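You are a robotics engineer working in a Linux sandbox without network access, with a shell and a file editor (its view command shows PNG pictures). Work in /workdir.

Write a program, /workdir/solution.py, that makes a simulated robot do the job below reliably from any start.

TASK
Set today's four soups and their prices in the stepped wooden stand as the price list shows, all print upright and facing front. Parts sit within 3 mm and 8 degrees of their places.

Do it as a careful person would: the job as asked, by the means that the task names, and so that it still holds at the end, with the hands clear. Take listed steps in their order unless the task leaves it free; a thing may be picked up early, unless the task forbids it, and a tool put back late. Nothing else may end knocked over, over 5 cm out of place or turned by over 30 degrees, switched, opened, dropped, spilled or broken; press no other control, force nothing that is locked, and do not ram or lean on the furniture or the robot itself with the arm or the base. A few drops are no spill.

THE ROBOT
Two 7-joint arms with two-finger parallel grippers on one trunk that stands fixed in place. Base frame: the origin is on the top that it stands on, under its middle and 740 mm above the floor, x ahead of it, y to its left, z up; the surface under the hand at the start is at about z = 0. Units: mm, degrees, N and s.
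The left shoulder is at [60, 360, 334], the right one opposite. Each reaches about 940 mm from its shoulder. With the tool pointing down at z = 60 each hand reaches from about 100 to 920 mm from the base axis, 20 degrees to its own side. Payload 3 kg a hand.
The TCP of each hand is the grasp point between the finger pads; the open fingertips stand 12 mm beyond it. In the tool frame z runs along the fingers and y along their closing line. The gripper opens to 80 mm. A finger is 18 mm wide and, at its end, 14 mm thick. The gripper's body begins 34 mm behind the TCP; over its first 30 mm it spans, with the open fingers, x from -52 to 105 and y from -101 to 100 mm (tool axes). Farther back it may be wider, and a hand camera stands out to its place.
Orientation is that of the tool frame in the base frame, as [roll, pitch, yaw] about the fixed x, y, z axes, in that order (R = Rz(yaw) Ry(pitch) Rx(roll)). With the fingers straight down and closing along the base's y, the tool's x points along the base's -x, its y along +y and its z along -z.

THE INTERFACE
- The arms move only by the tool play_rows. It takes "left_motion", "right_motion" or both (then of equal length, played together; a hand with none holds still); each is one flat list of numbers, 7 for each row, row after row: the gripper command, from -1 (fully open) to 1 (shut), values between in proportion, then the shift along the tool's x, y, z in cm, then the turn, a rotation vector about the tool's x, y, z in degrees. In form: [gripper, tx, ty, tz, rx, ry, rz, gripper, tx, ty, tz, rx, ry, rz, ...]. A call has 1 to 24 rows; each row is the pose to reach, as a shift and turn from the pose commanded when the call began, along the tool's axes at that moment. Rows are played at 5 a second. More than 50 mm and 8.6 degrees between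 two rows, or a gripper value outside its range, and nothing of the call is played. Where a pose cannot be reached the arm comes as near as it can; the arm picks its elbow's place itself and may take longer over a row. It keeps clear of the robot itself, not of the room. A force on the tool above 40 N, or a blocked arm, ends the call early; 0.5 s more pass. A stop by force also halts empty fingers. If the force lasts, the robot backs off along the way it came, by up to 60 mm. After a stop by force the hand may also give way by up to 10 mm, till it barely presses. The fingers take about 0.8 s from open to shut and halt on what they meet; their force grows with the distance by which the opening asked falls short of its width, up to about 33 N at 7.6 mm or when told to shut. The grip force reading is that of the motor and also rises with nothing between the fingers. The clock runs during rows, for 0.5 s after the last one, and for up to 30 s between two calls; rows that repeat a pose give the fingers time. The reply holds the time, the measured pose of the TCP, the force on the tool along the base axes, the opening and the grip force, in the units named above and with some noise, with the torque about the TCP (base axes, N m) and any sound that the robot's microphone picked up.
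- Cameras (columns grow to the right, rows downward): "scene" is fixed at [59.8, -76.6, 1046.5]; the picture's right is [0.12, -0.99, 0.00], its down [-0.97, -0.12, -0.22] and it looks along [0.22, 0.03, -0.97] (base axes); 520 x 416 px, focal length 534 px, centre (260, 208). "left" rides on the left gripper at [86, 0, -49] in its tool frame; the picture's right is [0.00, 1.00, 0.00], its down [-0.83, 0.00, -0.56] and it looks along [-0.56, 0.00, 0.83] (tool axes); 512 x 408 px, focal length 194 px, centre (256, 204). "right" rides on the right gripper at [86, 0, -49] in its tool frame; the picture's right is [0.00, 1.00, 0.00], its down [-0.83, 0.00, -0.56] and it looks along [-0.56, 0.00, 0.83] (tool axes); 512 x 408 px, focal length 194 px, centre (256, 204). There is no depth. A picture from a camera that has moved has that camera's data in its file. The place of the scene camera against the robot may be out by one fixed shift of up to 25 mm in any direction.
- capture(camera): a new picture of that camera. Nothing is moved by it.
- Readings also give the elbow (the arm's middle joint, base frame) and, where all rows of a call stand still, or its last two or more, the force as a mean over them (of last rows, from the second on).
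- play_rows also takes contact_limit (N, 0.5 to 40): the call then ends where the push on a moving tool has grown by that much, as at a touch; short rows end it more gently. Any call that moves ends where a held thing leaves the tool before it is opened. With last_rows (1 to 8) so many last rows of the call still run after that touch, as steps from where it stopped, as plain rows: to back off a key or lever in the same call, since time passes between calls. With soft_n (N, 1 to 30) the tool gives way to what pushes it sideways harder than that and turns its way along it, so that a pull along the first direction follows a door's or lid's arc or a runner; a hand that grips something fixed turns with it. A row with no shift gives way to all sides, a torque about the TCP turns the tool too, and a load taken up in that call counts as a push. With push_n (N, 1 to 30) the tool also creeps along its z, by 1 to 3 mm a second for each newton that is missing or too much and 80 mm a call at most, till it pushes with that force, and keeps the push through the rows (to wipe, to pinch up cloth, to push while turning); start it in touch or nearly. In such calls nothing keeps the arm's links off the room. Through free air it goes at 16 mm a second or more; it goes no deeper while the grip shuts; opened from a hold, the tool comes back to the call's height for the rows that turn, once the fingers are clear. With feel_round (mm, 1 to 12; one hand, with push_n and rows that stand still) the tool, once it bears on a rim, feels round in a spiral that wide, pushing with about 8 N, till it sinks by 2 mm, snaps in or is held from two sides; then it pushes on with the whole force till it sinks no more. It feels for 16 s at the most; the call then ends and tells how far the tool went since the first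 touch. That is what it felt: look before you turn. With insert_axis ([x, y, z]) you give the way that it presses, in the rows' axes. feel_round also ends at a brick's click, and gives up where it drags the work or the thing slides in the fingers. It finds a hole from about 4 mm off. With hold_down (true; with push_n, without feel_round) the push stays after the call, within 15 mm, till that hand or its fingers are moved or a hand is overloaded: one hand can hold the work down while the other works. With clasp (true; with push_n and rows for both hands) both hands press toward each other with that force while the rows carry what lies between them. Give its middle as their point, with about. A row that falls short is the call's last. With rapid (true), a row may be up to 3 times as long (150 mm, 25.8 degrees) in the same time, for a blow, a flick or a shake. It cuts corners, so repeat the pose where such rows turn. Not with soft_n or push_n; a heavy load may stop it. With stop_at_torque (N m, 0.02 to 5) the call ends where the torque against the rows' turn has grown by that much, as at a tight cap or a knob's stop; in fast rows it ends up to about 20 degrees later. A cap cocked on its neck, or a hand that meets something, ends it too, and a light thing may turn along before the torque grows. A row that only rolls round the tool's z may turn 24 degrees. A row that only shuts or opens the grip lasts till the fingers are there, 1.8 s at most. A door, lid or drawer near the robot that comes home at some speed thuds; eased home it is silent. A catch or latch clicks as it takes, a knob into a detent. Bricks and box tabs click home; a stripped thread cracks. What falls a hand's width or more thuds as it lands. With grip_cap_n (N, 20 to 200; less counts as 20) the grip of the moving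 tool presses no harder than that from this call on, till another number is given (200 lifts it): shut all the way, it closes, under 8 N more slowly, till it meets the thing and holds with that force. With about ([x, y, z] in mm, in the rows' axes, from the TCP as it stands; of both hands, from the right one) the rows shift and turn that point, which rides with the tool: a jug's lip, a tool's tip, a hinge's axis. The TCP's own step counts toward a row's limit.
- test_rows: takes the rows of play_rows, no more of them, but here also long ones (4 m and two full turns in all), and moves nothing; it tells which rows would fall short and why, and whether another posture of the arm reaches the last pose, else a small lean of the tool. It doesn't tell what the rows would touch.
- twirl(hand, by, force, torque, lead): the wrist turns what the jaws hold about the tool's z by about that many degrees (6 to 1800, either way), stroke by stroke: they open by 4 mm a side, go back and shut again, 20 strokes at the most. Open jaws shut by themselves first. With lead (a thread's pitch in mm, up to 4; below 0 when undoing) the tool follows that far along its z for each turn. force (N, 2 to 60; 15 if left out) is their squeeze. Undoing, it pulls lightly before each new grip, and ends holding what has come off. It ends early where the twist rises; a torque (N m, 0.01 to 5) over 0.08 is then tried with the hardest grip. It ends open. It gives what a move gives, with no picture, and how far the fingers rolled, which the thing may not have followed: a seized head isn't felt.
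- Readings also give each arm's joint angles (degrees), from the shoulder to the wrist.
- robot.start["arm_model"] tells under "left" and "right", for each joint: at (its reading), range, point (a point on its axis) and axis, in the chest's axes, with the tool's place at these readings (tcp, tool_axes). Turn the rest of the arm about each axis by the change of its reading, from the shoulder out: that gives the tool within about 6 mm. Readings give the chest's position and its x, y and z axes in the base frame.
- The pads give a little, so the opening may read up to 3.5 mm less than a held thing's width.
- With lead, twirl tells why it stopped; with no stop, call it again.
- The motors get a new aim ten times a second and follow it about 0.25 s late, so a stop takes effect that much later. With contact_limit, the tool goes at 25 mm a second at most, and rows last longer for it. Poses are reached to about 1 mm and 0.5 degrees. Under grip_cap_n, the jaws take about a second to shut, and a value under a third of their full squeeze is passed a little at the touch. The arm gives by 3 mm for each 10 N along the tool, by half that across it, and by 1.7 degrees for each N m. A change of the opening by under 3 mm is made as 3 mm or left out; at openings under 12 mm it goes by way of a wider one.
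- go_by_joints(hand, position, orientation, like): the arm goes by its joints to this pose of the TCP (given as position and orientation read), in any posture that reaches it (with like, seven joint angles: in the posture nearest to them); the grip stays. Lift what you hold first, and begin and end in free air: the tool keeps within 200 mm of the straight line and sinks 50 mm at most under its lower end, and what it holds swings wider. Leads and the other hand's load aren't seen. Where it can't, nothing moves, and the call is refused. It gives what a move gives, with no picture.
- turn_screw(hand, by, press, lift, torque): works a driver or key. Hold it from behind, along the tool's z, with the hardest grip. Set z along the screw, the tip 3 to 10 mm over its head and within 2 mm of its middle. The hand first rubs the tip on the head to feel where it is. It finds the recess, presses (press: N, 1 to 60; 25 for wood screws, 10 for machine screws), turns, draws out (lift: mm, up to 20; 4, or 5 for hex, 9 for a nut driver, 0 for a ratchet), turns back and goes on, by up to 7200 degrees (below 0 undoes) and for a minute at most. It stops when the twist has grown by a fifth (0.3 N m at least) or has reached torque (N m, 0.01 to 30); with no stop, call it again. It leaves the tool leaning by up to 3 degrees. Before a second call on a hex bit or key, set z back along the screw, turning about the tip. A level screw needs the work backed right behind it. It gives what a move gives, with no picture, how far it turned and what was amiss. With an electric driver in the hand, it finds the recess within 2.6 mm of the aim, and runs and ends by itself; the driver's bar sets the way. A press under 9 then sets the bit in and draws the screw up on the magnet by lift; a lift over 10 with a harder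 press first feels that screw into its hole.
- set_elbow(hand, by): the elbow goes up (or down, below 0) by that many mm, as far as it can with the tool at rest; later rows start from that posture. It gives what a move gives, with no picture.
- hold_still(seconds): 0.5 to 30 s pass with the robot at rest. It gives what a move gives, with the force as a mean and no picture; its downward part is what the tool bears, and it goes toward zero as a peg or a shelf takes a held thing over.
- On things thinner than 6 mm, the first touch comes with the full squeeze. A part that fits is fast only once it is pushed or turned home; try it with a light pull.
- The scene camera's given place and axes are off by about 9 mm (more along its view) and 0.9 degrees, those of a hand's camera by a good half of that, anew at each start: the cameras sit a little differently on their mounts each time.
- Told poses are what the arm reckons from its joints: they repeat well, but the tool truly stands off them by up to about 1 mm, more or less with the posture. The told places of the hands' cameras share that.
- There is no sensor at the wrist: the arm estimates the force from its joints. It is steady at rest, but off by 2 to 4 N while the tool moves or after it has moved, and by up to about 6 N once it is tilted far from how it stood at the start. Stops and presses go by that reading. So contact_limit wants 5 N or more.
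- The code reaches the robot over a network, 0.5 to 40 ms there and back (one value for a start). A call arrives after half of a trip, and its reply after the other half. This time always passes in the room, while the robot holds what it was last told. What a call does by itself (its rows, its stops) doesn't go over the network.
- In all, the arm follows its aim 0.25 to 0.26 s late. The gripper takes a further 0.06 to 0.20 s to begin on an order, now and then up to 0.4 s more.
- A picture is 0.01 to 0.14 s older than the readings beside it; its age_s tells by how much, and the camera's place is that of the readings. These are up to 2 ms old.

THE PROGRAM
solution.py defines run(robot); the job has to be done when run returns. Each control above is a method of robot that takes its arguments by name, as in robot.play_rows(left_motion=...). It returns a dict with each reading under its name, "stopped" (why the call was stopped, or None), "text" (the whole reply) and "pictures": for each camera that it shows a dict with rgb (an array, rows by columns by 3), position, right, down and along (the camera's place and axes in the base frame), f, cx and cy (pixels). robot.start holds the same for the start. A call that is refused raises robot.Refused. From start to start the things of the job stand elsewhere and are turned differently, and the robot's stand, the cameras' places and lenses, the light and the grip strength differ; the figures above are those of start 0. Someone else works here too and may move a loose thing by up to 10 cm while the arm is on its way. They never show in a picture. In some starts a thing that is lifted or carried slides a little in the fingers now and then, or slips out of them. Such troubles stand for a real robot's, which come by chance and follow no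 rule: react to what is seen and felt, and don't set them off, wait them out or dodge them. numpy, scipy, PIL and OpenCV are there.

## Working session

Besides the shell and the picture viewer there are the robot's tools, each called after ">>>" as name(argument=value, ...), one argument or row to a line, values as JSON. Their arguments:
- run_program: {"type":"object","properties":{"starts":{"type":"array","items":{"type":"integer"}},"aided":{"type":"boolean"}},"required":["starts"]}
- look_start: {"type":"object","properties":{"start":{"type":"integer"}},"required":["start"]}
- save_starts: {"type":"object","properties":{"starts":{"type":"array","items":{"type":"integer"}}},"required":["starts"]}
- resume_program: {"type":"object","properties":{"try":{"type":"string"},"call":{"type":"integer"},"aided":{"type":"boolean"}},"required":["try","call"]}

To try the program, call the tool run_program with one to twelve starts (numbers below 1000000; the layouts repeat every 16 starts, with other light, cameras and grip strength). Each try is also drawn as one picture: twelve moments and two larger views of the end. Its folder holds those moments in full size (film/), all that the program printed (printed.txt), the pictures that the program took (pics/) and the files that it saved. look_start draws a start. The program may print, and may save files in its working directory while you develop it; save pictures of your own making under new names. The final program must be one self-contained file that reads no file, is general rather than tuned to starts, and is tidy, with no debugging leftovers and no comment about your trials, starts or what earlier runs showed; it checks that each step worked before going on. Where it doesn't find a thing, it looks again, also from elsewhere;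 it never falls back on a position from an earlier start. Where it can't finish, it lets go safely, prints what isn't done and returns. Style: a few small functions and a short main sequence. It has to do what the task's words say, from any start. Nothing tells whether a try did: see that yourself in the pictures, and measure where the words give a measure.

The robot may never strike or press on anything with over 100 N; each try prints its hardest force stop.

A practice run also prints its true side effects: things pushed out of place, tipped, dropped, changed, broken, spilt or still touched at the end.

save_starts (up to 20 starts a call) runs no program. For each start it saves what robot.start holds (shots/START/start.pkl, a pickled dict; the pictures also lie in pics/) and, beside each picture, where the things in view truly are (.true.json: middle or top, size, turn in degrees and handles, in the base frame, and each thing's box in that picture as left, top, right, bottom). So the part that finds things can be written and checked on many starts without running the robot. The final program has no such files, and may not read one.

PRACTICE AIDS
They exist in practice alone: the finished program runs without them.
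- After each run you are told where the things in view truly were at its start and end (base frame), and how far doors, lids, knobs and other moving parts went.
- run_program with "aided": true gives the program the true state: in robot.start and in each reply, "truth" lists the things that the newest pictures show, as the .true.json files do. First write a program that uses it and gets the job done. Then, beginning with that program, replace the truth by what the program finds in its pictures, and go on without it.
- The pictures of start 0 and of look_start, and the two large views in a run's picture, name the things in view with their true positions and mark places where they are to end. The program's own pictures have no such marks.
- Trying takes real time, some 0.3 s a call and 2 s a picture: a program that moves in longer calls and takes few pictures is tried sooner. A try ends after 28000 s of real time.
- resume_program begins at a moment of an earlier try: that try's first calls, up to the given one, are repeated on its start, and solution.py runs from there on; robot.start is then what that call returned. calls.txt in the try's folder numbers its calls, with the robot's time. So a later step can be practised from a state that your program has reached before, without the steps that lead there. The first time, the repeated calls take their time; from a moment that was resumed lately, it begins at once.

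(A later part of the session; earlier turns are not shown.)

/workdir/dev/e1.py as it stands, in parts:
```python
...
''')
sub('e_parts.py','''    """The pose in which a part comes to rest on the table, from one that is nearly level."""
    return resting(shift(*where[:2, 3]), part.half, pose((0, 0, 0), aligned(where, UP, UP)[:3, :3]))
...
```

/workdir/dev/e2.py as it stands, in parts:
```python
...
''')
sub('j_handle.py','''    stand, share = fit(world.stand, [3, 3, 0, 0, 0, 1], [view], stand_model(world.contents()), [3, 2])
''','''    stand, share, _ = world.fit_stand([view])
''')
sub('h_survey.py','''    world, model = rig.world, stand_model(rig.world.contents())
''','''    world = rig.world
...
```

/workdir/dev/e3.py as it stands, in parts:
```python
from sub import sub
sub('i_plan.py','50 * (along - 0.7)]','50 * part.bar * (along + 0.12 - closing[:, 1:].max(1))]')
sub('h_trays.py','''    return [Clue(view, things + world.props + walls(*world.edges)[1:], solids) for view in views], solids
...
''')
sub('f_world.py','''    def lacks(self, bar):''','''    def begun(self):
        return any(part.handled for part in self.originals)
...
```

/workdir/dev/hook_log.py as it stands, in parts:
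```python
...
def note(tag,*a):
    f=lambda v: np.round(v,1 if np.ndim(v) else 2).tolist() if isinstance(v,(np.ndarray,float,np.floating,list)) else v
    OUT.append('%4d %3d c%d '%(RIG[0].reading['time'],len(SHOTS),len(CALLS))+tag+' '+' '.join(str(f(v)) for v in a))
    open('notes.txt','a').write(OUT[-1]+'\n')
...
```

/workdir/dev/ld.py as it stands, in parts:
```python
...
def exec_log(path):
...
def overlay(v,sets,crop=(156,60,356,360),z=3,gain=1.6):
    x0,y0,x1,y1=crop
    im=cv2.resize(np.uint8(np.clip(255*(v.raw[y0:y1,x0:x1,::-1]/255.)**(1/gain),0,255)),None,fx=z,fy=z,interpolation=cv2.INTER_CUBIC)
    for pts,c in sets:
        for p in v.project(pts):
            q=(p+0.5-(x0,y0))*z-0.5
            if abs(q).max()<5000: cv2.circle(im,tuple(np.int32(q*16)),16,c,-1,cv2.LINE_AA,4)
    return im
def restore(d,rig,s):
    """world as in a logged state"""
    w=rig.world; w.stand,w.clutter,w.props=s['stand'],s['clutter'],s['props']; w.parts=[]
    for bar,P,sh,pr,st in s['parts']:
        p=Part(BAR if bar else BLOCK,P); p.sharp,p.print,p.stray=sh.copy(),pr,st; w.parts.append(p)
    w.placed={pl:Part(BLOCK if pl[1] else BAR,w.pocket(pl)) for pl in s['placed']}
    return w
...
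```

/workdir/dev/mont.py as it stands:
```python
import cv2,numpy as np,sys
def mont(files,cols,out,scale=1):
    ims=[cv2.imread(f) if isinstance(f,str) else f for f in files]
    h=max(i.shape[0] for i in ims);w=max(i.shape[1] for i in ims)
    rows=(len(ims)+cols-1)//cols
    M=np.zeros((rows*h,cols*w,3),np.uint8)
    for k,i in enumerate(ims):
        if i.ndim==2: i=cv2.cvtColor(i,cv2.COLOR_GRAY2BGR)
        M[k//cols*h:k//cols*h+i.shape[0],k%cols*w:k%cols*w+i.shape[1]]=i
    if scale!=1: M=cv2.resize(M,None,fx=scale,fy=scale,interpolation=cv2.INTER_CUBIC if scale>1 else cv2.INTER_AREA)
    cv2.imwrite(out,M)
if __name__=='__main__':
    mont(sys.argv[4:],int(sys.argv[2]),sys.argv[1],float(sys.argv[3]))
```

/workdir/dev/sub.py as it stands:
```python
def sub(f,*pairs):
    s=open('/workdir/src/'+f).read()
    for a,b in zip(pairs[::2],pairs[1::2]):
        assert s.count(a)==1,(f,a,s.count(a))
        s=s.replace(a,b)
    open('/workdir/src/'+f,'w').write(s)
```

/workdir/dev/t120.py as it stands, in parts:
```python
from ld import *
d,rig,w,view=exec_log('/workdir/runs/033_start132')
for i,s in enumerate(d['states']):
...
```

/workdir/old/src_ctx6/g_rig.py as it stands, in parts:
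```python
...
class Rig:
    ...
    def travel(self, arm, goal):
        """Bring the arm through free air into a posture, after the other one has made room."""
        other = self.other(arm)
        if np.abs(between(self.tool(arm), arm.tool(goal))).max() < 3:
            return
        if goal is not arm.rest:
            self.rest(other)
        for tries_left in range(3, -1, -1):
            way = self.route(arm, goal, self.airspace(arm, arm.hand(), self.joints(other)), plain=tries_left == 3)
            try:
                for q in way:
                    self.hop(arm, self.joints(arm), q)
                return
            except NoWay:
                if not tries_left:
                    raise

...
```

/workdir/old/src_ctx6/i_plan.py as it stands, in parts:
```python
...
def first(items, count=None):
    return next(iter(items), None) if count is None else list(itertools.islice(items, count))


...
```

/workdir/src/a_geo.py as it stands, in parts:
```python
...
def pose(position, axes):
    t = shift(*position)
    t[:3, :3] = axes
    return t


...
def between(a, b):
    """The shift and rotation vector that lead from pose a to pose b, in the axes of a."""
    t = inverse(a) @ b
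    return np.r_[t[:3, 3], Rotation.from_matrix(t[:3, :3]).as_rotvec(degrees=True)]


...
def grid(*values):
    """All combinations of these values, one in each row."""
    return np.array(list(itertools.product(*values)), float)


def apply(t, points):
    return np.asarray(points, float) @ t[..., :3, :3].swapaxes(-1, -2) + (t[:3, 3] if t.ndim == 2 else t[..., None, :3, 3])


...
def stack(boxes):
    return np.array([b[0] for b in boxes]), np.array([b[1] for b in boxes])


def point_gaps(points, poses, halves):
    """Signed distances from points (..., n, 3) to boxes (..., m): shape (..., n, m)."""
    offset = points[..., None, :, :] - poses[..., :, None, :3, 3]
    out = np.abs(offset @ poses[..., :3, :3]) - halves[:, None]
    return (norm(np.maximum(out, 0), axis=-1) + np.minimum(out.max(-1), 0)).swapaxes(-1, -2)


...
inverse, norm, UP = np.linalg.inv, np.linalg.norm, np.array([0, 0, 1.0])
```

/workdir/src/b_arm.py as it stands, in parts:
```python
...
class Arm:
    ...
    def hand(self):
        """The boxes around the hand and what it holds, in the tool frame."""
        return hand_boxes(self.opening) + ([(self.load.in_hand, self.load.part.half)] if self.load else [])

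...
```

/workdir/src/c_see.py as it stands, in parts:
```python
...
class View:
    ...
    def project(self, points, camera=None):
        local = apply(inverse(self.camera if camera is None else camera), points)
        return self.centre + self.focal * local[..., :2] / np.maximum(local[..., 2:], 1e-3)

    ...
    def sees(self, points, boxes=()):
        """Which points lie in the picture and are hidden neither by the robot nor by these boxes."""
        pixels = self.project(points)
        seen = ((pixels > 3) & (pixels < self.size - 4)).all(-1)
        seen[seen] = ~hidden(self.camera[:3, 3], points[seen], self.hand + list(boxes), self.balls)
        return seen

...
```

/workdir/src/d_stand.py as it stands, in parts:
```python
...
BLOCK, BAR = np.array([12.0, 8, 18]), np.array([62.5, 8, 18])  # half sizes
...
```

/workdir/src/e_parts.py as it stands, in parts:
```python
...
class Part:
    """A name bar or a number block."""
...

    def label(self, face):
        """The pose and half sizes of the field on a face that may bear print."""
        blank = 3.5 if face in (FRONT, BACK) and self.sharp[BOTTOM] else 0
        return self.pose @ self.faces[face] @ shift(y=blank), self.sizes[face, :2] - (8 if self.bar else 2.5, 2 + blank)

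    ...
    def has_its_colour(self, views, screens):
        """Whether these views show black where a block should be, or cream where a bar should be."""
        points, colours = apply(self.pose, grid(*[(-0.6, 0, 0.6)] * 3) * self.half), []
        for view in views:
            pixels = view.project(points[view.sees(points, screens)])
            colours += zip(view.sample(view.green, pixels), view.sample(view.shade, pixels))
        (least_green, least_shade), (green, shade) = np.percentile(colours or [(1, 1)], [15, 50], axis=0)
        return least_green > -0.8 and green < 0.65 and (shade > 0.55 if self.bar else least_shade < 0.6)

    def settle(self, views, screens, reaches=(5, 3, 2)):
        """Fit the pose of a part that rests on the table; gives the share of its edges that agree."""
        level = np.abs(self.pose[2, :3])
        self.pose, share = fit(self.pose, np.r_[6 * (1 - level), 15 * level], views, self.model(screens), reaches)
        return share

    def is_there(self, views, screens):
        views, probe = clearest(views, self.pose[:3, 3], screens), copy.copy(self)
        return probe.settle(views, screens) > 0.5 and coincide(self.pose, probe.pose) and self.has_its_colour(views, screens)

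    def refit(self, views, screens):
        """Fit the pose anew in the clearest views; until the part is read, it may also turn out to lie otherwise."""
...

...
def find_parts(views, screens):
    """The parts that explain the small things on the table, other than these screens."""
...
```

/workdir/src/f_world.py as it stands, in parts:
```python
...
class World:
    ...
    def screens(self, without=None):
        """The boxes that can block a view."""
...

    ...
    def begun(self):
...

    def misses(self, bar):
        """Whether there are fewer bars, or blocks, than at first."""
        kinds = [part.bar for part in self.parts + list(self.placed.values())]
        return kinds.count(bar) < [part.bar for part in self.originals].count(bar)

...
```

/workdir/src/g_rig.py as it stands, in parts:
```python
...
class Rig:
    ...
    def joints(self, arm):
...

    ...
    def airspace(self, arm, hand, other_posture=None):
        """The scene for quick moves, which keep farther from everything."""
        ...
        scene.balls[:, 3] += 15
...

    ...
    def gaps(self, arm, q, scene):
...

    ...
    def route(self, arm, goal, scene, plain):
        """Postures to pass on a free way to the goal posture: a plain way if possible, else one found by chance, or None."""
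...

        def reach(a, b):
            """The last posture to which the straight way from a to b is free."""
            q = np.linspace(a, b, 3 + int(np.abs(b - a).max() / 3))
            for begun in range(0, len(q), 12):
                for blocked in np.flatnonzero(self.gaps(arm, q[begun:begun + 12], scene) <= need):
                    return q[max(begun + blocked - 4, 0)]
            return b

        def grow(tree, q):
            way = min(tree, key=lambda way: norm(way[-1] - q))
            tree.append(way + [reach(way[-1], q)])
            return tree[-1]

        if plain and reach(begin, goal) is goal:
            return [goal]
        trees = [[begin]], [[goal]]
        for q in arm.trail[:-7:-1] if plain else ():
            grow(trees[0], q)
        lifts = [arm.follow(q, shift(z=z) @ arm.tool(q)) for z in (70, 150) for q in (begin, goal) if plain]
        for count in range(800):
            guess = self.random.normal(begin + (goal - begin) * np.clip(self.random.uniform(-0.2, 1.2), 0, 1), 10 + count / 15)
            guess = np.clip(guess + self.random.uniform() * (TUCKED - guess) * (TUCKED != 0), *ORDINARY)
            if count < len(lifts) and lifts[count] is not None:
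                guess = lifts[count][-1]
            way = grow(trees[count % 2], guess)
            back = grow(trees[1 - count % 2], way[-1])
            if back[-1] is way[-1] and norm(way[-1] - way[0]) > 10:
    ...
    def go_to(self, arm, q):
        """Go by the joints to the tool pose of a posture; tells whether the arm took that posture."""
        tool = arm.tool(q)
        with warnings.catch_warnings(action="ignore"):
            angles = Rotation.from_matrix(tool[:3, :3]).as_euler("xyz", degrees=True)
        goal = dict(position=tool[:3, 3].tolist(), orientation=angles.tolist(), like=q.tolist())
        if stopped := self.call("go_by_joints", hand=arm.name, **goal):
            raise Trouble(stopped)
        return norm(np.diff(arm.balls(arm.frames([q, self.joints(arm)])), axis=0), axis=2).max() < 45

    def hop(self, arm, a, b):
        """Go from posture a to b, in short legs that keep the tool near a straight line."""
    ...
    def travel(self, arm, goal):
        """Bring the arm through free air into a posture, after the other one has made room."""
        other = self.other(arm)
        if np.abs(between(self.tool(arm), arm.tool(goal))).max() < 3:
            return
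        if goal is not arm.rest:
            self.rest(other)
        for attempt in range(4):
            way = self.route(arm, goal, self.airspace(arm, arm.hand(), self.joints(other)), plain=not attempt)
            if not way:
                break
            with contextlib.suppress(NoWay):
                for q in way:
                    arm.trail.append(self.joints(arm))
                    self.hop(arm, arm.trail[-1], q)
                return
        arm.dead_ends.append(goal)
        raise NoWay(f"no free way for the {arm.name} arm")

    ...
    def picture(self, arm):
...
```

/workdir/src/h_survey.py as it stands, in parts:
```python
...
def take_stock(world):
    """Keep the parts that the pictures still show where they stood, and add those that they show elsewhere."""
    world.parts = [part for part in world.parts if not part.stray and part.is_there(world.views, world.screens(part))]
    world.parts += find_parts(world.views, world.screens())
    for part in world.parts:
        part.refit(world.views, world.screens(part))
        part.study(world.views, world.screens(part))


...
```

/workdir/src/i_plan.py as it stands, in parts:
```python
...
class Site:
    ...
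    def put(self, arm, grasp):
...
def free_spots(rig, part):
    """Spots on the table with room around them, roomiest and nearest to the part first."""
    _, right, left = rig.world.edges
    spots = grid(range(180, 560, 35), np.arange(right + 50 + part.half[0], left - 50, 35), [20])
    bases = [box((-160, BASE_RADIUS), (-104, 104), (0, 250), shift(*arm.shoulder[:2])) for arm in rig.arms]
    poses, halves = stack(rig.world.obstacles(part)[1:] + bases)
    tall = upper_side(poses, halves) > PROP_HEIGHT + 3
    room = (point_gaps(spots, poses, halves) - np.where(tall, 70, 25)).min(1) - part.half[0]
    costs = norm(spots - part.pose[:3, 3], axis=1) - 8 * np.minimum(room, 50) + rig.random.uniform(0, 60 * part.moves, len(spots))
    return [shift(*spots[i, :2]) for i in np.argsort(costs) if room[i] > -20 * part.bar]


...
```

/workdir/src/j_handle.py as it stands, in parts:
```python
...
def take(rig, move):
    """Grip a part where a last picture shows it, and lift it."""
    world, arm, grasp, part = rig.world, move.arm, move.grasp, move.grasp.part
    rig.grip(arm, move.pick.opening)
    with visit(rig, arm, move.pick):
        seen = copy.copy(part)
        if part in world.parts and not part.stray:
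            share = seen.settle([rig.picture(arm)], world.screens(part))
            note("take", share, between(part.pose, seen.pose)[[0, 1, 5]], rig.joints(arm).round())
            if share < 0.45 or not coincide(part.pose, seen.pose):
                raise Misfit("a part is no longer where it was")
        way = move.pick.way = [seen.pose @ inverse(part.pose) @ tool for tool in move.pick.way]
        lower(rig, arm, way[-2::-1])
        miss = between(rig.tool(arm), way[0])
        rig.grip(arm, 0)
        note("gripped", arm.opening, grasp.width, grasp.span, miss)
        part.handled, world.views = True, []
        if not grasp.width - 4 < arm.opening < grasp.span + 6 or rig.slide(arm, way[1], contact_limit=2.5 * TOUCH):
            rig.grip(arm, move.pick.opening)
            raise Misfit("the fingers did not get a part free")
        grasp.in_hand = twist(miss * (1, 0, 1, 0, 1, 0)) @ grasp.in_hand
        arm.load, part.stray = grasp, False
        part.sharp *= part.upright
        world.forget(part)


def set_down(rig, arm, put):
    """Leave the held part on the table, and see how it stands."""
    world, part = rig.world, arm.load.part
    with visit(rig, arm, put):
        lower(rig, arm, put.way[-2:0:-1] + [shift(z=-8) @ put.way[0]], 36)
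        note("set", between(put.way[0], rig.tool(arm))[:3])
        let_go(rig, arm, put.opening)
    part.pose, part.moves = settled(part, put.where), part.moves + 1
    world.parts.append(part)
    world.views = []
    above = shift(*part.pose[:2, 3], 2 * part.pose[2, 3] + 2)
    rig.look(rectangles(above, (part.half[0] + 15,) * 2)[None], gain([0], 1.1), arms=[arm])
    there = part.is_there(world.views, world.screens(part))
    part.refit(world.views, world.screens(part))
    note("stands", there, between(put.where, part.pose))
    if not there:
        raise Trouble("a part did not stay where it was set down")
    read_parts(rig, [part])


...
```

```bash
cd /workdir/dev; cat > t128.py <<'E'
from ld import *
d,rig,w,view=exec_log('/workdir/runs/033_start134')
S=[s for s in d['states'] if s['kind']=='survey']; w=restore(d,rig,S[0]); a=rig.arms[0]
Q=[c['q'][0] for c in d['calls'][:209] if c['k']=='go_by_joints' and c['a']['hand']=='right']
q=d['calls'][208]['q']; rig.reading=dict(d['calls'][207]['r']); a.trail=Q; a.opening=80
sc=rig.airspace(a,a.hand(),q[1]); chain=Q[-10:]+[q[0]]
for x,y in zip(chain,chain[1:]): print(y.round(), rig.gaps(a,np.linspace(x,y,30),sc).min().round(1), rig.gaps(a,y[None],sc).round(1))
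for k in range(5):
    t0=time.time(); way=rig.route(a,a.rest,sc,True); print(way and len(way),round(time.time()-t0,1))
E
python t128.py
cat > e_tmp.py <<'E'
from sub import sub
sub('g_rig.py','''        def reach(a, b):
''','''        def reach(a, b, need=need):
''','''        for q in arm.trail[:-7:-1] if plain else ():
            grow(trees[0], q)
''','''        for q in arm.trail[:-13:-1] if plain else ():  # the way that it came by may be narrower
            trees[0].append(trees[0][-1] + [reach(trees[0][-1][-1], q, need - 8)])
''','''        tool = arm.tool(q)
        with warnings''','''        arm.trail.append(self.joints(arm))
        tool = arm.tool(q)
        with warnings''','''                    arm.trail.append(self.joints(arm))
                    self.hop(arm, arm.trail[-1], q)
''','''                    self.hop(arm, self.joints(arm), q)
''')
E
python e_tmp.py; python t128.py | tail -5; cat /tmp/s0.txt /tmp/s1.txt | cut -c1-900
```

```text
[ 136.  -41.   18.   85.  -12.  122. -171.] 30.0 [30.]
[ 135.  -39.    7.  151.   -7.  110. -184.] 23.9 [30.]
[ 137.  -21.   10.  166.   -1.   79. -186.] 30.0 [30.]
[ 126.  -26.   19.  162.   -6.   72. -126.] 30.0 [30.]
[117. -30.  28. 158. -12.  65. -66.] 17.1 [17.4]
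[111. -25.  30. 157. -16.  59. -12.] 17.4 [24.7]
[110. -18.  26. 156. -22.  54.  44.] 11.9 [11.9]
[109. -18.  27. 156. -23.  53.  49.] 11.8 [12.8]
[107. -18.  27. 159. -26.  52.  64.] 12.8 [17.6]
[102. -16.  27. 164. -28.  49.  73.] 14.4 [17.3]
None 11.2
None 10.9
None 11.0
None 11.5
None 11.6
7 0.5
7 0.5
7 0.5
7 0.6
7 0.5
9 0 True 110s 18 moves 43 drops 8 | r292B DROP[206 185]z- r284B>[ 426 -312]z- r541>[180 -82]z r120>[180 -11]z l37 DROP[157 -18]y l161 DROP[117 -37]z r227>04 l62>03 r105>[181 -11]z l40>02 l83B>00 r53>14 l229>13 l62>12 l153>[ 250 -152]z l54>11 r76B>[ 426 -311]x l176B>[ 427 -312]z r52B>10 r236>24 r54 DROP[486  23]z l79>[ 458 -151]z r66 DROP[ 458 -178]x l142>[ 460 -183]z r55>23 r47>22 l7B DROP[539 533]y l172B>[494 598]y l154B>[495 597]x l193B>[460 599]z l46B>20 r140>34 l122 DROP[291 -23]x r170>[390 -82]x l148>[393 -84]z r64>33 r205>32 l95>[ 286 -292]z r210 DROP[ 292 -288]x r214>[ 326 -292]z r140>31 l86B>[461 598]z l86B>30
7 0 True 72s 17 moves 39 drops 8 | l259B SWEEP !a part has been swept >[460 546]z l335>[ 319 -344]z l219>04 l257>03 l44 DROP[ 302 -221]y l125>[ 425 -239]y r243>[ 426 -244]z r39>02 l232B>[285 582]z l93B>00 r102>14 l90>13 l101>12 l36B>10 r41>11 r54 DROP[ 459 -171]y l174 DROP[ 473 -176]x r253>[ 464 -207]z r42>24 l270 DROP[ 154 -232]y l176>[ 459 -239]y r173>[ 459 -234]z r41>23 l105B>20 r156 DROP[473 -55]y r116>[ 460 -204]y r111>[ 460 -205]y l196 DROP[ 453 -227]y r182>[ 459 -200]z r39>22 r193>33 r197B>30 r35 DROP[ 475 -349]x r52>[ 461 -344]x r142>[ 457 -342]z r35 DROP[ 478 -386]x r175>[ 460 -376]z r36>32 l144>31
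```

```bash
cd /workdir/dev; cat > t129.py <<'E'
from ld import *
ims=[]
def edges(p): return np.concatenate([apply(p.pose,e[:,0]) for e in p.edges])
def crop(v,c,r):
    x,y=v.project(c[None])[0]; x=int(np.clip(x,r,512-r)); y=int(np.clip(y,r,408-r)); return (x-r,y-r,x+r,y+r)
d,rig,w,view=exec_log('/workdir/runs/033_start134')
for i,c in ((171,(425.6,-353.1,62.5)),(207,(423,-350,62.5))):
    v=view(i); S=[s for s in d['states'] if s['kind']=='survey' and s['n']>i][0]; P=[x for x in S['parts'] if x[0] and abs(x[1][2,0])>.9][0][1]; p=Part(BAR,P)
    ims.append(overlay(v,[(edges(p),(0,0,255))],(56,8,456,408),1)); print(v.sees(edges(p),[]).mean())
del d
d,rig,w,view=exec_log('/workdir/runs/033_start132')
S=[s for s in d['states'] if s['kind']=='survey']
for i,k,c in ((71,0,(131.5,-458.6)),(72,1,(313,-558)),(82,1,(184,-294)),(83,2,(390,-318)),(129,2,(265,-270)),(130,3,(314,-310))):
    v=view(i); P=min(S[k]['parts'],key=lambda x:norm(x[1][:2,3]-c))[1]; p=Part(BLOCK,P); q=copy.copy(p); sh=q.settle([v],[])
    print(i,sh,between(p.pose,q.pose))
    ims.append(overlay(v,[(edges(p),(0,0,255)),(edges(q),(0,255,0))],crop(v,P[:3,3],50),4,2.2))
mont(ims,4,'o.png')
E
python t129.py
```

```text
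0.0
0.0
71 0.8214285714285714 [-0.36  0.11 -0.   -0.    0.   -3.8 ]
72 0.9285714285714286 [ 0.71 -0.45 -0.    0.   -0.   -2.06]
82 0.6964285714285714 [ 0.9   0.09 -0.    0.    0.   -6.42]
83 0.44642857142857145 [ 0.34 -1.58 -0.   -0.    0.    1.32]
129 0.625 [-1.39  1.   -0.   -0.    0.   12.69]
130 0.5892857142857143 [ 0.12 -0.31 -0.    0.    0.    1.56]
```

View /workdir/dev/o.png

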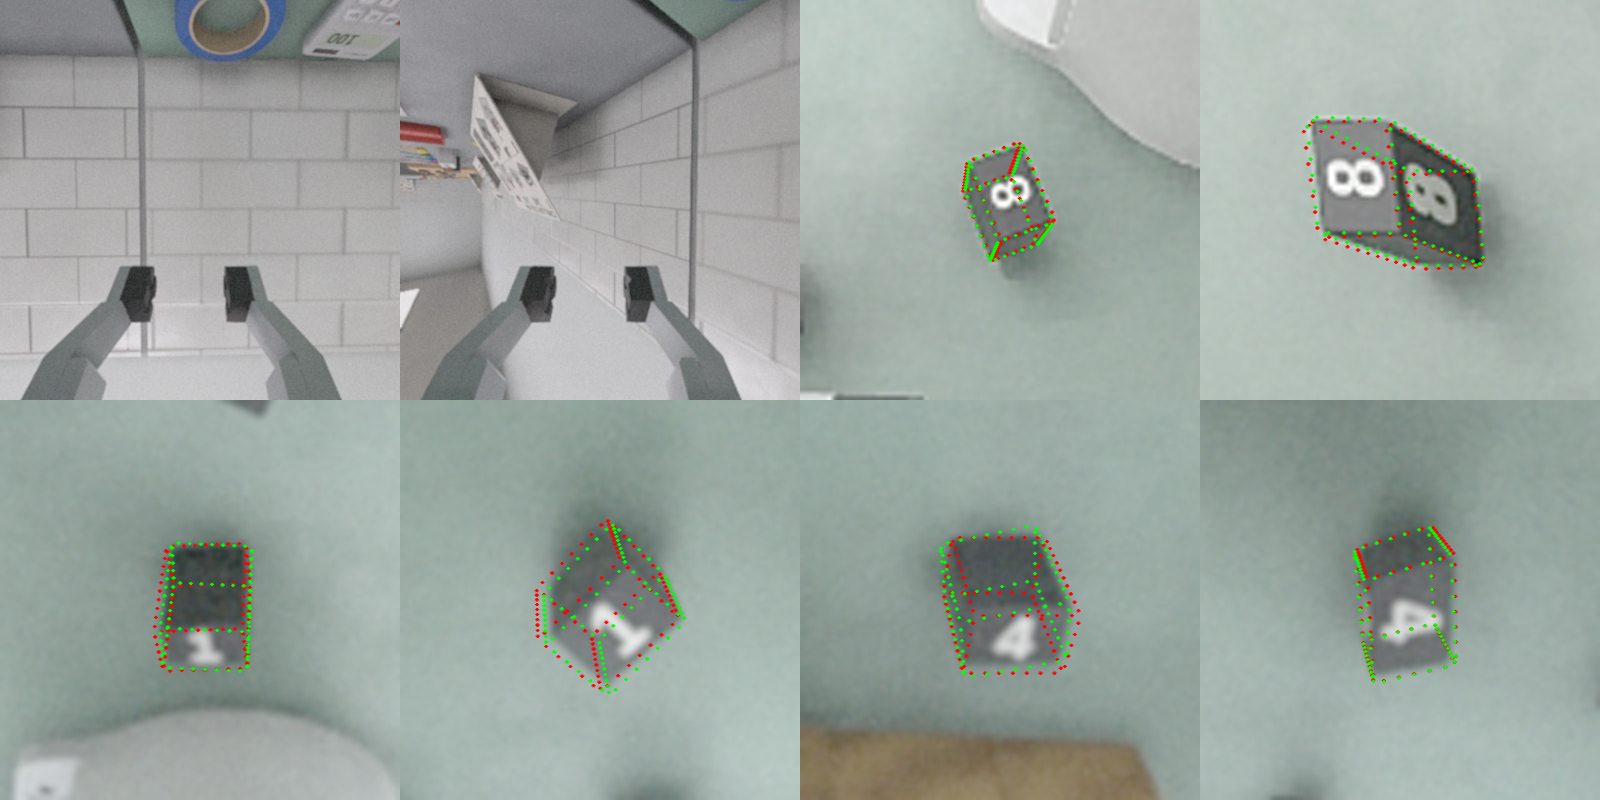

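```bash
cd /workdir; sed -n 26,243p src/c_see.py
```

```text
class View:
    """A picture of a hand camera; balls are the parts of the robot that may stand in it."""

    def __init__(self, shot, arm, tool, balls):
        self.told, self.arm, self.tool, self.balls = told_camera(shot), arm, tool, balls
        self.hand = [(tool @ where, half + 2) for where, half in hand_boxes(arm.opening)[:FINGERS + 2]]
        self.load = [(tool @ where, half + 3) for where, half in arm.hand()[HAND_BOXES:]]
        self.focal, self.centre = shot["f"], np.array([shot["cx"], shot["cy"]]) - 0.5
        self.size = np.array(shot["rgb"].shape[1::-1])
        red, green, blue = cv2.split(blur(shot["rgb"], 0.5))
        arm.red_gain = arm.red_gain or red_gain(red, green)
        self.green = greenness(red * arm.red_gain, green) / TABLE_GREEN
        self.grey = (red + green + blue) / 3
        self.grey /= self.grey.mean()
        plain = (np.abs(self.green - 1.1) < 0.4) & (self.grey > 0.42)
        self.shade = self.grey * (blur(plain, 9) + 1e-3) / (blur(self.grey * plain, 9) + 1e-3)
        self.table = np.min([self.green, 1.5 * self.shade - 0.3, 2 - 15 * greenness(green, blue)], 0)
        self.usable = ~self.doubtful()
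        self.table[~self.usable | (blur(self.green > 1.9, 2) > 0.03)] = 0
        self.wood = blur(np.where(self.green < -0.8, 1, -1) * self.usable, 1.5)[2::4, 2::4].copy()

    @property
    def camera(self):
        return self.told @ self.arm.mount_error

    def project(self, points, camera=None):
        local = apply(inverse(self.camera if camera is None else camera), points)
        return self.centre + self.focal * local[..., :2] / np.maximum(local[..., 2:], 1e-3)

    def sample(self, image, pixels):
        return ndimage.map_coordinates(image, [pixels[..., 1], pixels[..., 0]], order=1)

    def sees(self, points, boxes=()):
        """Which points lie in the picture and are hidden neither by the robot nor by these boxes."""
        pixels = self.project(points)
        seen = ((pixels > 3) & (pixels < self.size - 4)).all(-1)
        seen[seen] = ~hidden(self.camera[:3, 3], points[seen], self.hand + list(boxes), self.balls)
        return seen

    def sharpness(self, corners, boxes):
        """How finely the picture shows these rectangles; 0 for those that are partly hidden."""
        sharp = sharpness(self.camera[None], self.focal, corners, self.size[1] / 2)[0]
        return sharp * self.sees(probes(corners), boxes).all(1)

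    def rays(self, step):
        """The lines of sight through squares of step pixels, each as far as a depth of 1 mm."""
        pixels = np.stack(np.meshgrid(*[np.arange((step - 1) / 2, size, step) for size in self.size]), -1)
        return np.dstack([(pixels - self.centre) / self.focal, np.ones(pixels.shape[:2])]) @ self.camera[:3, :3].T

    def depths(self, boxes):
        """For each pixel the depth of the nearest of these boxes."""
        depths = np.array([ray_lengths(self.camera[:3, 3], row, boxes) for row in self.rays(2)])
        return cv2.resize(depths, self.size.tolist(), interpolation=cv2.INTER_NEAREST)

    def doubtful(self):
        """The pixels that may show the robot, or show the table too coarsely."""
        eye = self.camera[:3, 3]
        ends = eye + 650 * self.rays(4)
        hand, body = (hidden(eye, ends.reshape(-1, 3), *screens).reshape(ends.shape[:2])
                      for screens in ((self.hand + self.load,), (MAST_BOXES, self.balls)))
        mask = cv2.dilate(np.uint8(hand), np.ones((7, 7))) | body | (ends[..., 2] > 0) | (unit(ends - eye)[..., 2] > -0.4)
        return cv2.resize(mask, self.size.tolist(), interpolation=cv2.INTER_NEAREST) > 0

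    def flattened(self, image, plane, corner, step, size):
        """An image as it appears on the x-y plane of a pose, in a grid from a corner on."""
        lens = np.array([[self.focal, 0, self.centre[0]], [0, self.focal, self.centre[1]], [0, 0, 1]])
        raster = np.array([[step, 0, corner[0]], [0, step, corner[1]], [0, 0, 0], [0, 0, 1]])
        return cv2.warpPerspective(image, lens @ (inverse(self.camera) @ plane)[:3] @ raster, size,
                                   flags=cv2.INTER_LINEAR | cv2.WARP_INVERSE_MAP)

    def chart(self, image, height):
        return self.flattened(np.float32(image), shift(z=height), CHART_CORNER, CELL, CHART_SIZE)

    def patch(self, face, half):
        """The grey picture of a rectangle, at two pixels a millimetre."""
        return self.flattened(self.grey, face, 0.25 - np.array(half), 0.5, (int(4 * half[0]), int(4 * half[1])))


def ray_lengths(eye, rays, boxes):
    """After how many of its own lengths each ray from the eye meets a box."""
    poses, halves = stack(boxes)
    begin, along = (eye - poses[:, None, :3, 3]) @ poses[:, :3, :3], rays @ poses[:, :3, :3] + 1e-9
    a, b = (-halves[:, None] - begin) / along, (halves[:, None] - begin) / along
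    enter, leave = np.minimum(a, b).max(2), np.maximum(a, b).min(2)
    return np.where((enter < leave) & (enter > 0), enter, np.inf).min(0)


def hidden(eye, points, boxes, balls=()):
    """Which points are hidden from the eye by boxes or balls."""
    rays = points - eye
    blocked = ray_lengths(eye, rays, boxes) < 1 - 1.5 / norm(rays, axis=1)
    if len(balls):
        ahead = unit(rays) @ (balls[:, :3] - eye).T
        aside = ((balls[:, :3] - eye) ** 2).sum(1) - ahead ** 2
        blocked |= ((aside < balls[:, 3] ** 2) & (ahead > 0) & (ahead < norm(rays, axis=1)[:, None])).any(1)
    return blocked


def find_rectangles(chart, half, yaw_step, least, margins=(1.5, 8)):
    """Yields the level poses at which a rectangle is filled in a chart while its rim is not, best first."""
    reach = int((norm(half) + margins[1]) / CELL)
    spots = (np.stack(np.meshgrid(*[np.arange(-reach, reach + 1)] * 2), -1) * CELL)
    scores, yaws = np.zeros(chart.shape, np.float32), np.zeros(chart.shape)
    for yaw in np.arange(0, 180, yaw_step):
        out = (np.abs(spots @ turn(2, yaw)[:2, :2]) - half).max(-1)
        inside, rim = out < -1, (out > margins[0]) & (out < margins[1])
        score = cv2.filter2D(chart, -1, inside / inside.sum() - rim / rim.sum(), borderType=cv2.BORDER_CONSTANT)
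        yaws[score > scores], scores = yaw, np.maximum(score, scores)
    while scores.max() > least:
        best = np.unravel_index(scores.argmax(), scores.shape)
        found = shift(*CELLS[best]) @ turn(2, yaws[best])
        yield found, scores[best]
        scores[covered([(found, np.array(half))], 7)] = 0


def covered(boxes, margin):
    """The cells of a chart under these boxes."""
    mask = np.zeros(CHART_SIZE[::-1], np.uint8)
    for where, half in boxes:
        half = np.r_[half + margin, 0][:3]
        corners = apply(where, half * grid(*[(-1, 1)] * 3))[:, :2]
        cv2.fillConvexPoly(mask, cv2.convexHull(np.int32((corners - CHART_CORNER) / CELL + 0.5)), 1)
    return mask > 0


def outline(corners, spacing, inset=2.0):
    """Points along a line of corners, each with its direction: shape (n, 2, 3)."""
    corners, out = np.array(corners, float), []
    for a, b in zip(corners[:-1], corners[1:]):
        length = norm(b - a)
        out += [(a + unit(b - a) * s, unit(b - a)) for s in np.linspace(inset, length - inset, 1 + int(length / spacing))]
    return np.array(out)


def rectangle(x, y, z, spacing):
    """The outline of a level rectangle, anticlockwise seen from above."""
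    return outline([(x[i], y[j], z) for i, j in ((0, 0), (1, 0), (1, 1), (0, 1), (0, 0))], spacing)


def find_edges(view, image, edges, reach, least):
    """Search across model edges for a rise of the image to their left; gives pixels, normals and which were found."""
    pixels = view.project(edges[:, 0])
    along = unit(view.project(edges[:, 0] + 0.5 * edges[:, 1]) - pixels)
    normals = np.c_[along[:, 1], -along[:, 0]]
    steps = np.arange(-reach - 1, reach + 1.01, 0.5)
    lines = pixels[:, None] + steps[:, None] * normals[:, None]
    profile = np.mean([view.sample(image, lines + s * along[:, None]) for s in (-1, 0, 1)], 0)
    rise, steps = (profile[:, 2:] - profile[:, :-2]), steps[1:-1]
    peaks = (rise[:, 1:-1] >= rise[:, :-2]) & (rise[:, 1:-1] > rise[:, 2:]) & (rise[:, 1:-1] > least)
    best = 1 + (peaks * np.sqrt(np.abs(rise[:, 1:-1])) * np.exp(-(steps[1:-1] / reach) ** 2)).argmax(1)
    a, b, c = (rise[np.arange(len(best)), best + k] for k in (-1, 0, 1))
    offset = steps[best] + 0.25 * np.clip((a - c) / np.minimum(a - 2 * b + c, -1e-9), -1, 1)
    return pixels + offset[:, None] * normals, normals, peaks.any(1)


def fit(where, spread, views, model, reaches, arms=()):
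    """Fit a pose, and the camera mounts of these arms, to the edges in the views.

    spread tells how far each of the pose's six freedoms may be off. model(view, pose) lists the visible edges
    as (image, edges in the thing's frame, least rise). Gives the pose and the share of edges that agree with it.
    """
    spread = np.r_[np.maximum(spread, 1e-4), np.tile([5, 5, 5, 0.6, 0.6, 0.6], len(arms))]
    x = np.r_[np.zeros(6), *[between(np.eye(4), arm.mount_error) for arm in arms]]

    def misses(x, matches):
        mounts = {arm: twist(x[6 * i + 6:6 * i + 12]) for i, arm in enumerate(arms)}
        placed = where @ twist(x[:6])
        return np.concatenate([((view.project(apply(placed, points), view.told @ mounts.get(view.arm, view.arm.mount_error))
                                 - pixels) * normals).sum(1) for view, points, pixels, normals in matches])

    for reach in reaches:
        placed, matches, count = where @ twist(x[:6]), [], 0
        for view in views:
            zoom = np.clip(view.focal / apply(inverse(view.camera), placed[:3, 3])[2], 1, 2)
            for image, edges, least in model(view, placed):
                if len(edges):
                    moved = np.stack([apply(placed, edges[:, 0]), edges[:, 1] @ placed[:3, :3].T], 1)
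                    pixels, normals, found = find_edges(view, image, moved, round(reach * zoom), least)
                    matches.append((view, edges[found, 0], pixels[found], normals[found] / zoom))
                    count += len(edges)
        if sum(len(match[1]) for match in matches) < 6:
            return placed, 0.0
        miss = misses(x, matches)
        slopes = np.array([(misses(x + 0.01 * e, matches) - miss) / 0.01 for e in np.eye(len(x))]).T
        step = np.zeros(len(x))
        for scale in np.geomspace(reach, max(reach / 5, 0.4), 6):
            weights = 1 / (1 + ((miss + slopes @ step) / scale) ** 2) ** 2
            step = -np.linalg.solve(slopes.T * weights @ slopes + np.diag(spread ** -2),
                                    slopes.T * weights @ miss + x / spread ** 2)
        x += step
        for i, arm in enumerate(arms):
            arm.mount_error = twist(x[6 * i + 6:6 * i + 12])
    return where @ twist(x[:6]), (np.abs(miss + slopes @ step) < 1).sum() / count


def rectangles(frames, half):
    """The corners of rectangles in the x-y planes of these poses."""
    return apply(frames, np.array([(-1, -1, 0), (1, -1, 0), (1, 1, 0), (-1, 1, 0)]) * np.r_[half, 0])


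def probes(corners):
    """Points spread over rectangles (m, 4, 3)."""
    return np.concatenate([corners, (corners + np.roll(corners, 1, 1)) / 2, corners.mean(1, keepdims=True)], 1)


def sharpness(cameras, focal, corners, lowest):
    """Pixels a millimetre, in their worst direction, on rectangles (m, 4, 3) for cameras (n, 4, 4).

    It is 0 for those that face away, leave the picture or reach below the row lowest, counted from its middle.
    """
    local = (corners.reshape(-1, 3) - cameras[:, None, :3, 3]) @ cameras[:, :3, :3]
    pixels = (focal * local[..., :2] / np.maximum(local[..., 2:], 1e-3)).reshape(len(cameras), -1, 4, 2)
    inside = ((pixels > (-243, -191)) & (pixels < (243, lowest))).all((2, 3))
    u, v = [(pixels[:, :, a] + pixels[:, :, 2] - pixels[:, :, 0] - pixels[:, :, b])
            / (2 * norm(corners[:, a] - corners[:, 0], axis=1)[:, None]) for a, b in ((1, 3), (3, 1))]
    area = u[..., 1] * v[..., 0] - u[..., 0] * v[..., 1]
    total = (u ** 2 + v ** 2).sum(-1) / 2 + 1e-9
    return inside * np.maximum(area, 0) / np.sqrt(total + np.sqrt(np.maximum(total ** 2 - area ** 2, 0)))
```

```bash
cd /workdir/dev; python - <<'E'
from ld import *
for s,wanted,ps in pickle.load(open('prints.pkl','rb')):
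    x=[(bar,P[:3,3].round().tolist(),P[2,:3].round().tolist(),sh.round(1).tolist()) for bar,P,sh,pr,n in ps if P[0,3]>560 or P[2,2]<.9]
    if x or len(ps)!=21: print(s,len(ps),x)
E
grep -h "survey" ../runs/03[1-3]*/notes.txt | grep -o "\[[56][0-9][0-9]\.[0-9], [^]]*\]" | sort | uniq -c | head -20; cat /tmp/s0.txt /tmp/s1.txt | cut -d'|' -f1
```

```text
13 22 [(np.True_, [15.0, 428.0, 8.0], [-0.0, -1.0, -0.0], [0.0, 0.0, 0.0, 0.0])]
96 22 [(np.True_, [629.0, -372.0, 8.0], [0.0, -1.0, 0.0], [0.0, 0.5, 0.0, 1.1])]
97 21 [(np.False_, [578.0, -302.0, 18.0], [0.0, -0.0, 1.0], [1.1, 1.1, 0.0, 1.2])]
113 21 [(np.False_, [578.0, -301.0, 18.0], [0.0, -0.0, 1.0], [1.1, 1.1, 0.0, 1.1])]
124 21 [(np.True_, [564.0, 340.0, 18.0], [-0.0, 0.0, 1.0], [1.2, 1.2, 0.0, 1.2])]
1 21 [(np.False_, [578.0, -302.0, 18.0], [0.0, 0.0, 1.0], [1.1, 1.1, 0.0, 1.0])]
10 20 []
12 21 [(np.True_, [565.0, 340.0, 18.0], [-0.0, 0.0, 1.0], [1.2, 1.2, 0.0, 1.0])]
      1 [506.2, 436.3, 8.0, 0.0, -1.0, -0.0]
      1 [507.0, 525.1, 8.0, -0.0, -1.0, 0.0]
      1 [508.1, -174.6, 8.0, -0.0, -1.0, -0.0]
      1 [508.1, -572.8, 12.0, -1.0, -0.0, -0.0]
      1 [510.8, -525.0, 12.0, 1.0, -0.0, 0.0]
      1 [523.0, -103.0, 8.0, -0.0, -1.0, -0.0]
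      1 [613.1, 686.0, 8.0, 0.0, -1.0, 0.0]
      1 [629.0, -371.9, 8.0, -0.0, -1.0, -0.0]
      1 [629.1, -372.4, 8.0, 0.0, -1.0, 0.0]
      1 [630.4, -371.7, 8.0, -0.0, -1.0, -0.0]
      1 [630.5, -371.9, 8.0, -0.0, -1.0, -0.0]
      1 [630.8, -372.1, 9.0, 0.0, 1.0, 0.1]
      1 [630.8, -372.3, 8.8, -0.0, -1.0, -0.0]
      1 [631.0, -373.1, 7.7, -0.0, -1.0, -0.0]
      1 [631.1, -372.4, 9.9, 0.0, -1.0, 0.1]
      1 [631.1, -373.1, 8.9, 0.0, -1.0, 0.0]
      1 [631.9, -370.7, 8.4, 0.0, 1.0, 0.0]
      1 [632.3, -372.8, 7.8, -0.0, 1.0, -0.0]
      1 [644.5, -187.5, 8.0, 0.0, -1.0, 0.0]
      1 [645.0, -187.2, 8.0, 0.0, -1.0, 0.0]
9 0 True 110s 18 moves 43 drops 8 
7 0 True 72s 17 moves 39 drops 8 
```

```bash
cd /workdir/dev; cat > e_tmp.py <<'E'
from sub import sub
sub('h_survey.py','''    world.parts += find_parts(world.views, world.screens())
''','''    world.parts += [part for part in find_parts(world.views, world.screens()) if part.upright or world.may_lie(part)]
''')
sub('f_world.py','''    def misses(self, bar):
''','''    def may_lie(self, part):
        """Whether a part can lie on its side here: none does at first, and none does inside a thing along the far edge."""
        middle = part.pose[:3, 3]
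        return self.begun() and (middle[0] < self.edges[0] - 200 or point_gaps(middle[None], *stack(self.props)).min() > 0)

    def misses(self, bar):
''')
sub('j_handle.py','''        seen = copy.copy(part)
        if part in world.parts and not part.stray:
            share = seen.settle([rig.picture(arm)], world.screens(part))
''','''        seen, view, screens = copy.copy(part), rig.picture(arm), world.screens(part)
        if part in world.parts and not part.stray and view.sees(part.inner_points(), screens).mean() > 0.3:
            share = seen.settle([view], screens)
''','''    there = part.is_there(world.views, world.screens(part))
    part.refit(world.views, world.screens(part))
    note("stands", there, between(put.where, part.pose))
    if not there:
''','''    part.refit(world.views, world.screens(part))
    note("stands", between(put.where, part.pose))
    if not part.is_there(world.views, world.screens(part)):
''')
sub('e_parts.py','''    def label(self, face):
''','''    def inner_points(self):
        return apply(self.pose, grid(*[(-0.6, 0, 0.6)] * 3) * self.half)

    def label(self, face):
''','points, colours = apply(self.pose, grid(*[(-0.6, 0, 0.6)] * 3) * self.half), []','points, colours = self.inner_points(), []')
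E
python e_tmp.py; grep -n "def point_gaps" -A8 ../src/a_geo.py; sleep 200; cat /tmp/s0.txt /tmp/s1.txt | cut -c1-1500
```

```text
115:def point_gaps(points, poses, halves):
116-    """Signed distances from points (..., n, 3) to boxes (..., m): shape (..., n, m)."""
117-    offset = points[..., None, :, :] - poses[..., :, None, :3, 3]
118-    out = np.abs(offset @ poses[..., :3, :3]) - halves[:, None]
119-    return (norm(np.maximum(out, 0), axis=-1) + np.minimum(out.max(-1), 0)).swapaxes(-1, -2)
120-
121-
122-def box_gaps(poses, halves, obstacles, far=30.0):
123-    """For each set of moving boxes (n, k) the least gap of each box to the obstacles, up to far."""
9 0 True 110s 18 moves 43 drops 8 | r292B DROP[206 185]z- r284B>[ 426 -312]z- r541>[180 -82]z r120>[180 -11]z l37 DROP[157 -18]y l161 DROP[117 -37]z r227>04 l62>03 r105>[181 -11]z l40>02 l83B>00 r53>14 l229>13 l62>12 l153>[ 250 -152]z l54>11 r76B>[ 426 -311]x l176B>[ 427 -312]z r52B>10 r236>24 r54 DROP[486  23]z l79>[ 458 -151]z r66 DROP[ 458 -178]x l142>[ 460 -183]z r55>23 r47>22 l7B DROP[539 533]y l172B>[494 598]y l154B>[495 597]x l193B>[460 599]z l46B>20 r140>34 l122 DROP[291 -23]x r170>[390 -82]x l148>[393 -84]z r64>33 r205>32 l95>[ 286 -292]z r210 DROP[ 292 -288]x r214>[ 326 -292]z r140>31 l86B>[461 598]z l86B>30
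0 0 True 125s 18 moves 46 drops 10 | l285 DROP[  69 -228]z l255>[ 285 -228]z r132B>[ 426 -563]z r451>[ 215 -614]z l243>04 l177 DROP[ 334 -268]y r226>[ 286 -510]y r190>[ 289 -512]z r217>03 r46>02 r113B DROP[304 272]z r123B DROP[275 315]y r230B>[321 382]x l126B DROP[338 408]z- l59B>[426 381]x r190B>[460 383]z l33B>00 r46>[ 424 -230]z r177 DROP[ 405 -188]y r149>[ 284 -509]y r328>[ 287 -513]z r218>14 r45>[ 495 -405]z r66>13 r214 DROP[ 161 -264]z- r239>[ 282 -551]x r242>[ 285 -548]z r150>12 l60>11 r158B>10 l156>24 r72>23 r131>22 r36B DROP[ 348 -271]y r202B>[ 461 -529]x r134B>[ 426 -565]z r36B DROP[ 435 -556]z r35B>20 l167 DROP[ 465 -135]y l153>[ 390 -265]y r228>[ 393 -265]z l97>34 l166>33 l62>32 l49>31 r49B>30
1 0 True 32s 18 moves 33 drops 7 | l58B>00 l168>04 l211>03 l213>[ 215 -157]z l54>02 r48B>10 l309>[ 180 -156]z l56>14 r58>13 r101>12 l54>11 r119B DROP[197 152]y l204B>[425 349]x r195B>[460 349]z l32B>20 r27>24 l58>23 r28>22 r250B>30 r91>34 r151 DROP[ 600 -293]y r336 DROP[ 503 -387]y r252 DROP[ 479 -414]y r109>[ 461 -403]y r279>[ 459 -407]z r26 DROP[ 450 -444]x r54>[ 460 -403]x r237 DROP[ 444 -403]y r109 DROP[ 442 -410]y r255>[ 458 -372]z r24>33 l122>32 r54>31
2 0 True 83s 18 moves 37 drops 7 | r88B DROP[259 316]y l257B>[285 383]x r216B>[530 384]z l33B>00 l133>04 l149>02 r271 DROP[ 155 -466]x r396>[ 180 -611]x r216>[ 184 -608]z r229>03 l341>14 l41B>10 l49>11 l164>12 r144 DROP[ 279 -244]x r226>[ 287 -507]x r320 DROP[ 282 -509]x r180>[ 283 -506]x r144>[ 287 -539]z r184>13 r149>24 l125B>20 l40>[ 180 -122]z l53>23 r31>22 l186 DROP[ 195 -293]x l236>[ 285 -402]x r226>[ 285 -507]x r298>[ 287 -546]z r115>34 l227>33 r55B DROP[170  36]z r50B>30 r33>31 l54 DROP[ 374 -326]x l240>[ 459 -398]z r25>32
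7 0 True 72s 17 moves 39 drops 8 | l259B SWEEP !a part has been swept >[460 546]z l335>[ 319 -344]z l219>04 l257>03 l44 DROP[ 302 -221]y l125>[ 425 -239]y r243>[ 426 -244]z r39>02 l232B>[285 582]z l93B>00 r102>14 l90>13 l101>12 l36B>10 r41>11 r54 DROP[ 459 -171]y l174 DROP[ 473 -176]x r253>[ 464 -207]z r42>24 l270 DROP[ 154 -232]y l176>[ 459 -239]y r173>[ 459 -234]z r41>23 l105B>20 r156 DROP[473 -55]y r116>[ 460 -204]y r111>[ 460 -205]y l196 DROP[ 453 -227]y r182>[ 459 -200]z r39>22 r193>33 r197B>30 r35 DROP[ 475 -349]x r52>[ 461 -344]x r142>[ 457 -342]z r35 DROP[ 478 -386]x r175>[ 460 -376]z r36>32 l144>31
8 0 True 178s 18 moves 40 drops 8 | r64>02 l237 DROP[117 -39]y l190 DROP[ 189 -230]y l167>[ 285 -406]y r236>[ 255 -510]z r286 DROP[ 277 -485]y r238>[ 285 -513]y r294>[ 289 -514]z r174>03 l72 DROP[ 251 -219]y l126>[ 320 -267]y l321>[ 183 -165]z l74 DROP[ 229 -156]x l185>[ 185 -165]z l111>04 l76B>00 r72>12 r161 DROP[ 457 -218]y r112>[ 460 -512]y r238>[ 464 -513]z r35>11 l118 DROP[ 234 -297]z l138>13 l140>14 r173B DROP[210 205]y r336B>[425 308]y r181B>[ 285 -391]x r145B>[ 285 -426]z r238B>10 l47>22 r76>23 l56>24 l287B>[355 483]z l82B>20 r86>32 l29>[181 -92]z l46>31 r39>33 r42>34 l28B>30
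10 0 True 54s 18 moves 37 drops 6 | l178>[179 -22]z l70>04 l65>[ 180 -128]z l43>03 r92>02 l4B>[494 449]z l119B>00 r60>[181  84]z r84 DROP[231  67]x l259>[355 466]x l195>[359 469]z l82>14 r37>11 l100>12 r229>[ 354 -442]z r100 DROP[ 374 -456]z r76>13 r122B>[ 460 -462]z r31B>10 r37>24 l98 DROP[ 372 -345]y r160 DROP[ 387 -360]z r83>22 l86B>[460 448]z l35B>20 r286>23 l135>[ 461 -267]z r33>31 l50>32 r147>34 l163B>[460 449]z l54B>30 r59 DROP[221 -27]y l184 DROP[219 -27]z- r122>[ 431 -269]y l203>[ 455 -269]z r36>33
11 0 True 80s 18 moves 56 drops 14 | r664B>[390 384]z l71B DROP[411 379]z l51B>00 l93>02 r76>[ 285 -578]z r97>03 l60>04 l9B>[460 349]z l34B DROP[478 342]y l177B>[459 349]x r199B>[459 348]z l34B>10 r66 DROP[ 494 -451]y r110>[ 459 -472]y r160 DROP[ 479 -483]y r261 DROP[ 465 -464]x r163 DROP[ 495 -422]x r98>[ 460 -473]x r117>[ 462 -475]z r34 DROP[ 449 -244]z- r36>[ 459 -480]x r182 DROP[ 454 -498]z- r61>[ 468 -505]x r184>[ 461 -512]z r34 DROP[ 463 -524]y r215>[ 457 -511]z r35>11 r43>12 l48>13 r9>[ 426 -157]z r37>14 r304B>20 r135 DROP[ 446 -177]z- r34>[ 460 -480]x r170 DROP[ 432 -494]z- r45>[ 430 -502]x r182>[ 458 -511]z r34>22 l117>[ 286 -191]z l55>23 l82>[ 250 -192]z l46>24 r124B>[460 348]z l73B DROP[480 356]z- l96B>[460 313]x r163B>[460 348]z l74B>30 l49>31 r33>32 r278 DROP[ 195 -423]x r608>[ 284 -542]x r191 DROP[ 296 -528]x r126>[ 285 -542]x r246>[ 288 -545]z r122>33 r274>34
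```

```bash
cd /workdir/dev; cat > e_tmp.py <<'E'
from sub import sub
sub('i_plan.py','''    costs = norm(spots - part.pose[:3, 3], axis=1) - 8 * np.minimum(room, 50) + rig.random.uniform(0, 60 * part.moves, len(spots))
''','''    costs = norm(spots - part.pose[:3, 3], axis=1) - 8 * np.minimum(room, 50) + 4 * np.maximum(right + 200 - spots[:, 1], 0)
    costs += rig.random.uniform(0, 60 * part.moves, len(spots))  # so that a move that didn't help is not repeated
''','''    """Spots on the table with room around them, roomiest and nearest to the part first."""''','''    """Spots on the table with room around them; first those that are roomy, near the part and far from the open edge."""''')
E
python e_tmp.py; python endcheck.py o.png ../runs/033_start{128,130,134,138,141,142} 2>&1 | tail -3; cat /tmp/s0.txt /tmp/s1.txt | cut -d'|' -f1
```

```text
9 0 True 110s 18 moves 43 drops 8 
0 0 True 125s 18 moves 46 drops 10 
1 0 True 32s 18 moves 33 drops 7 
2 0 True 83s 18 moves 37 drops 7 
3 0 True 69s 18 moves 33 drops 5 
7 0 True 72s 17 moves 39 drops 8 
8 0 True 178s 18 moves 40 drops 8 
10 0 True 54s 18 moves 37 drops 6 
11 0 True 80s 18 moves 56 drops 14 
```

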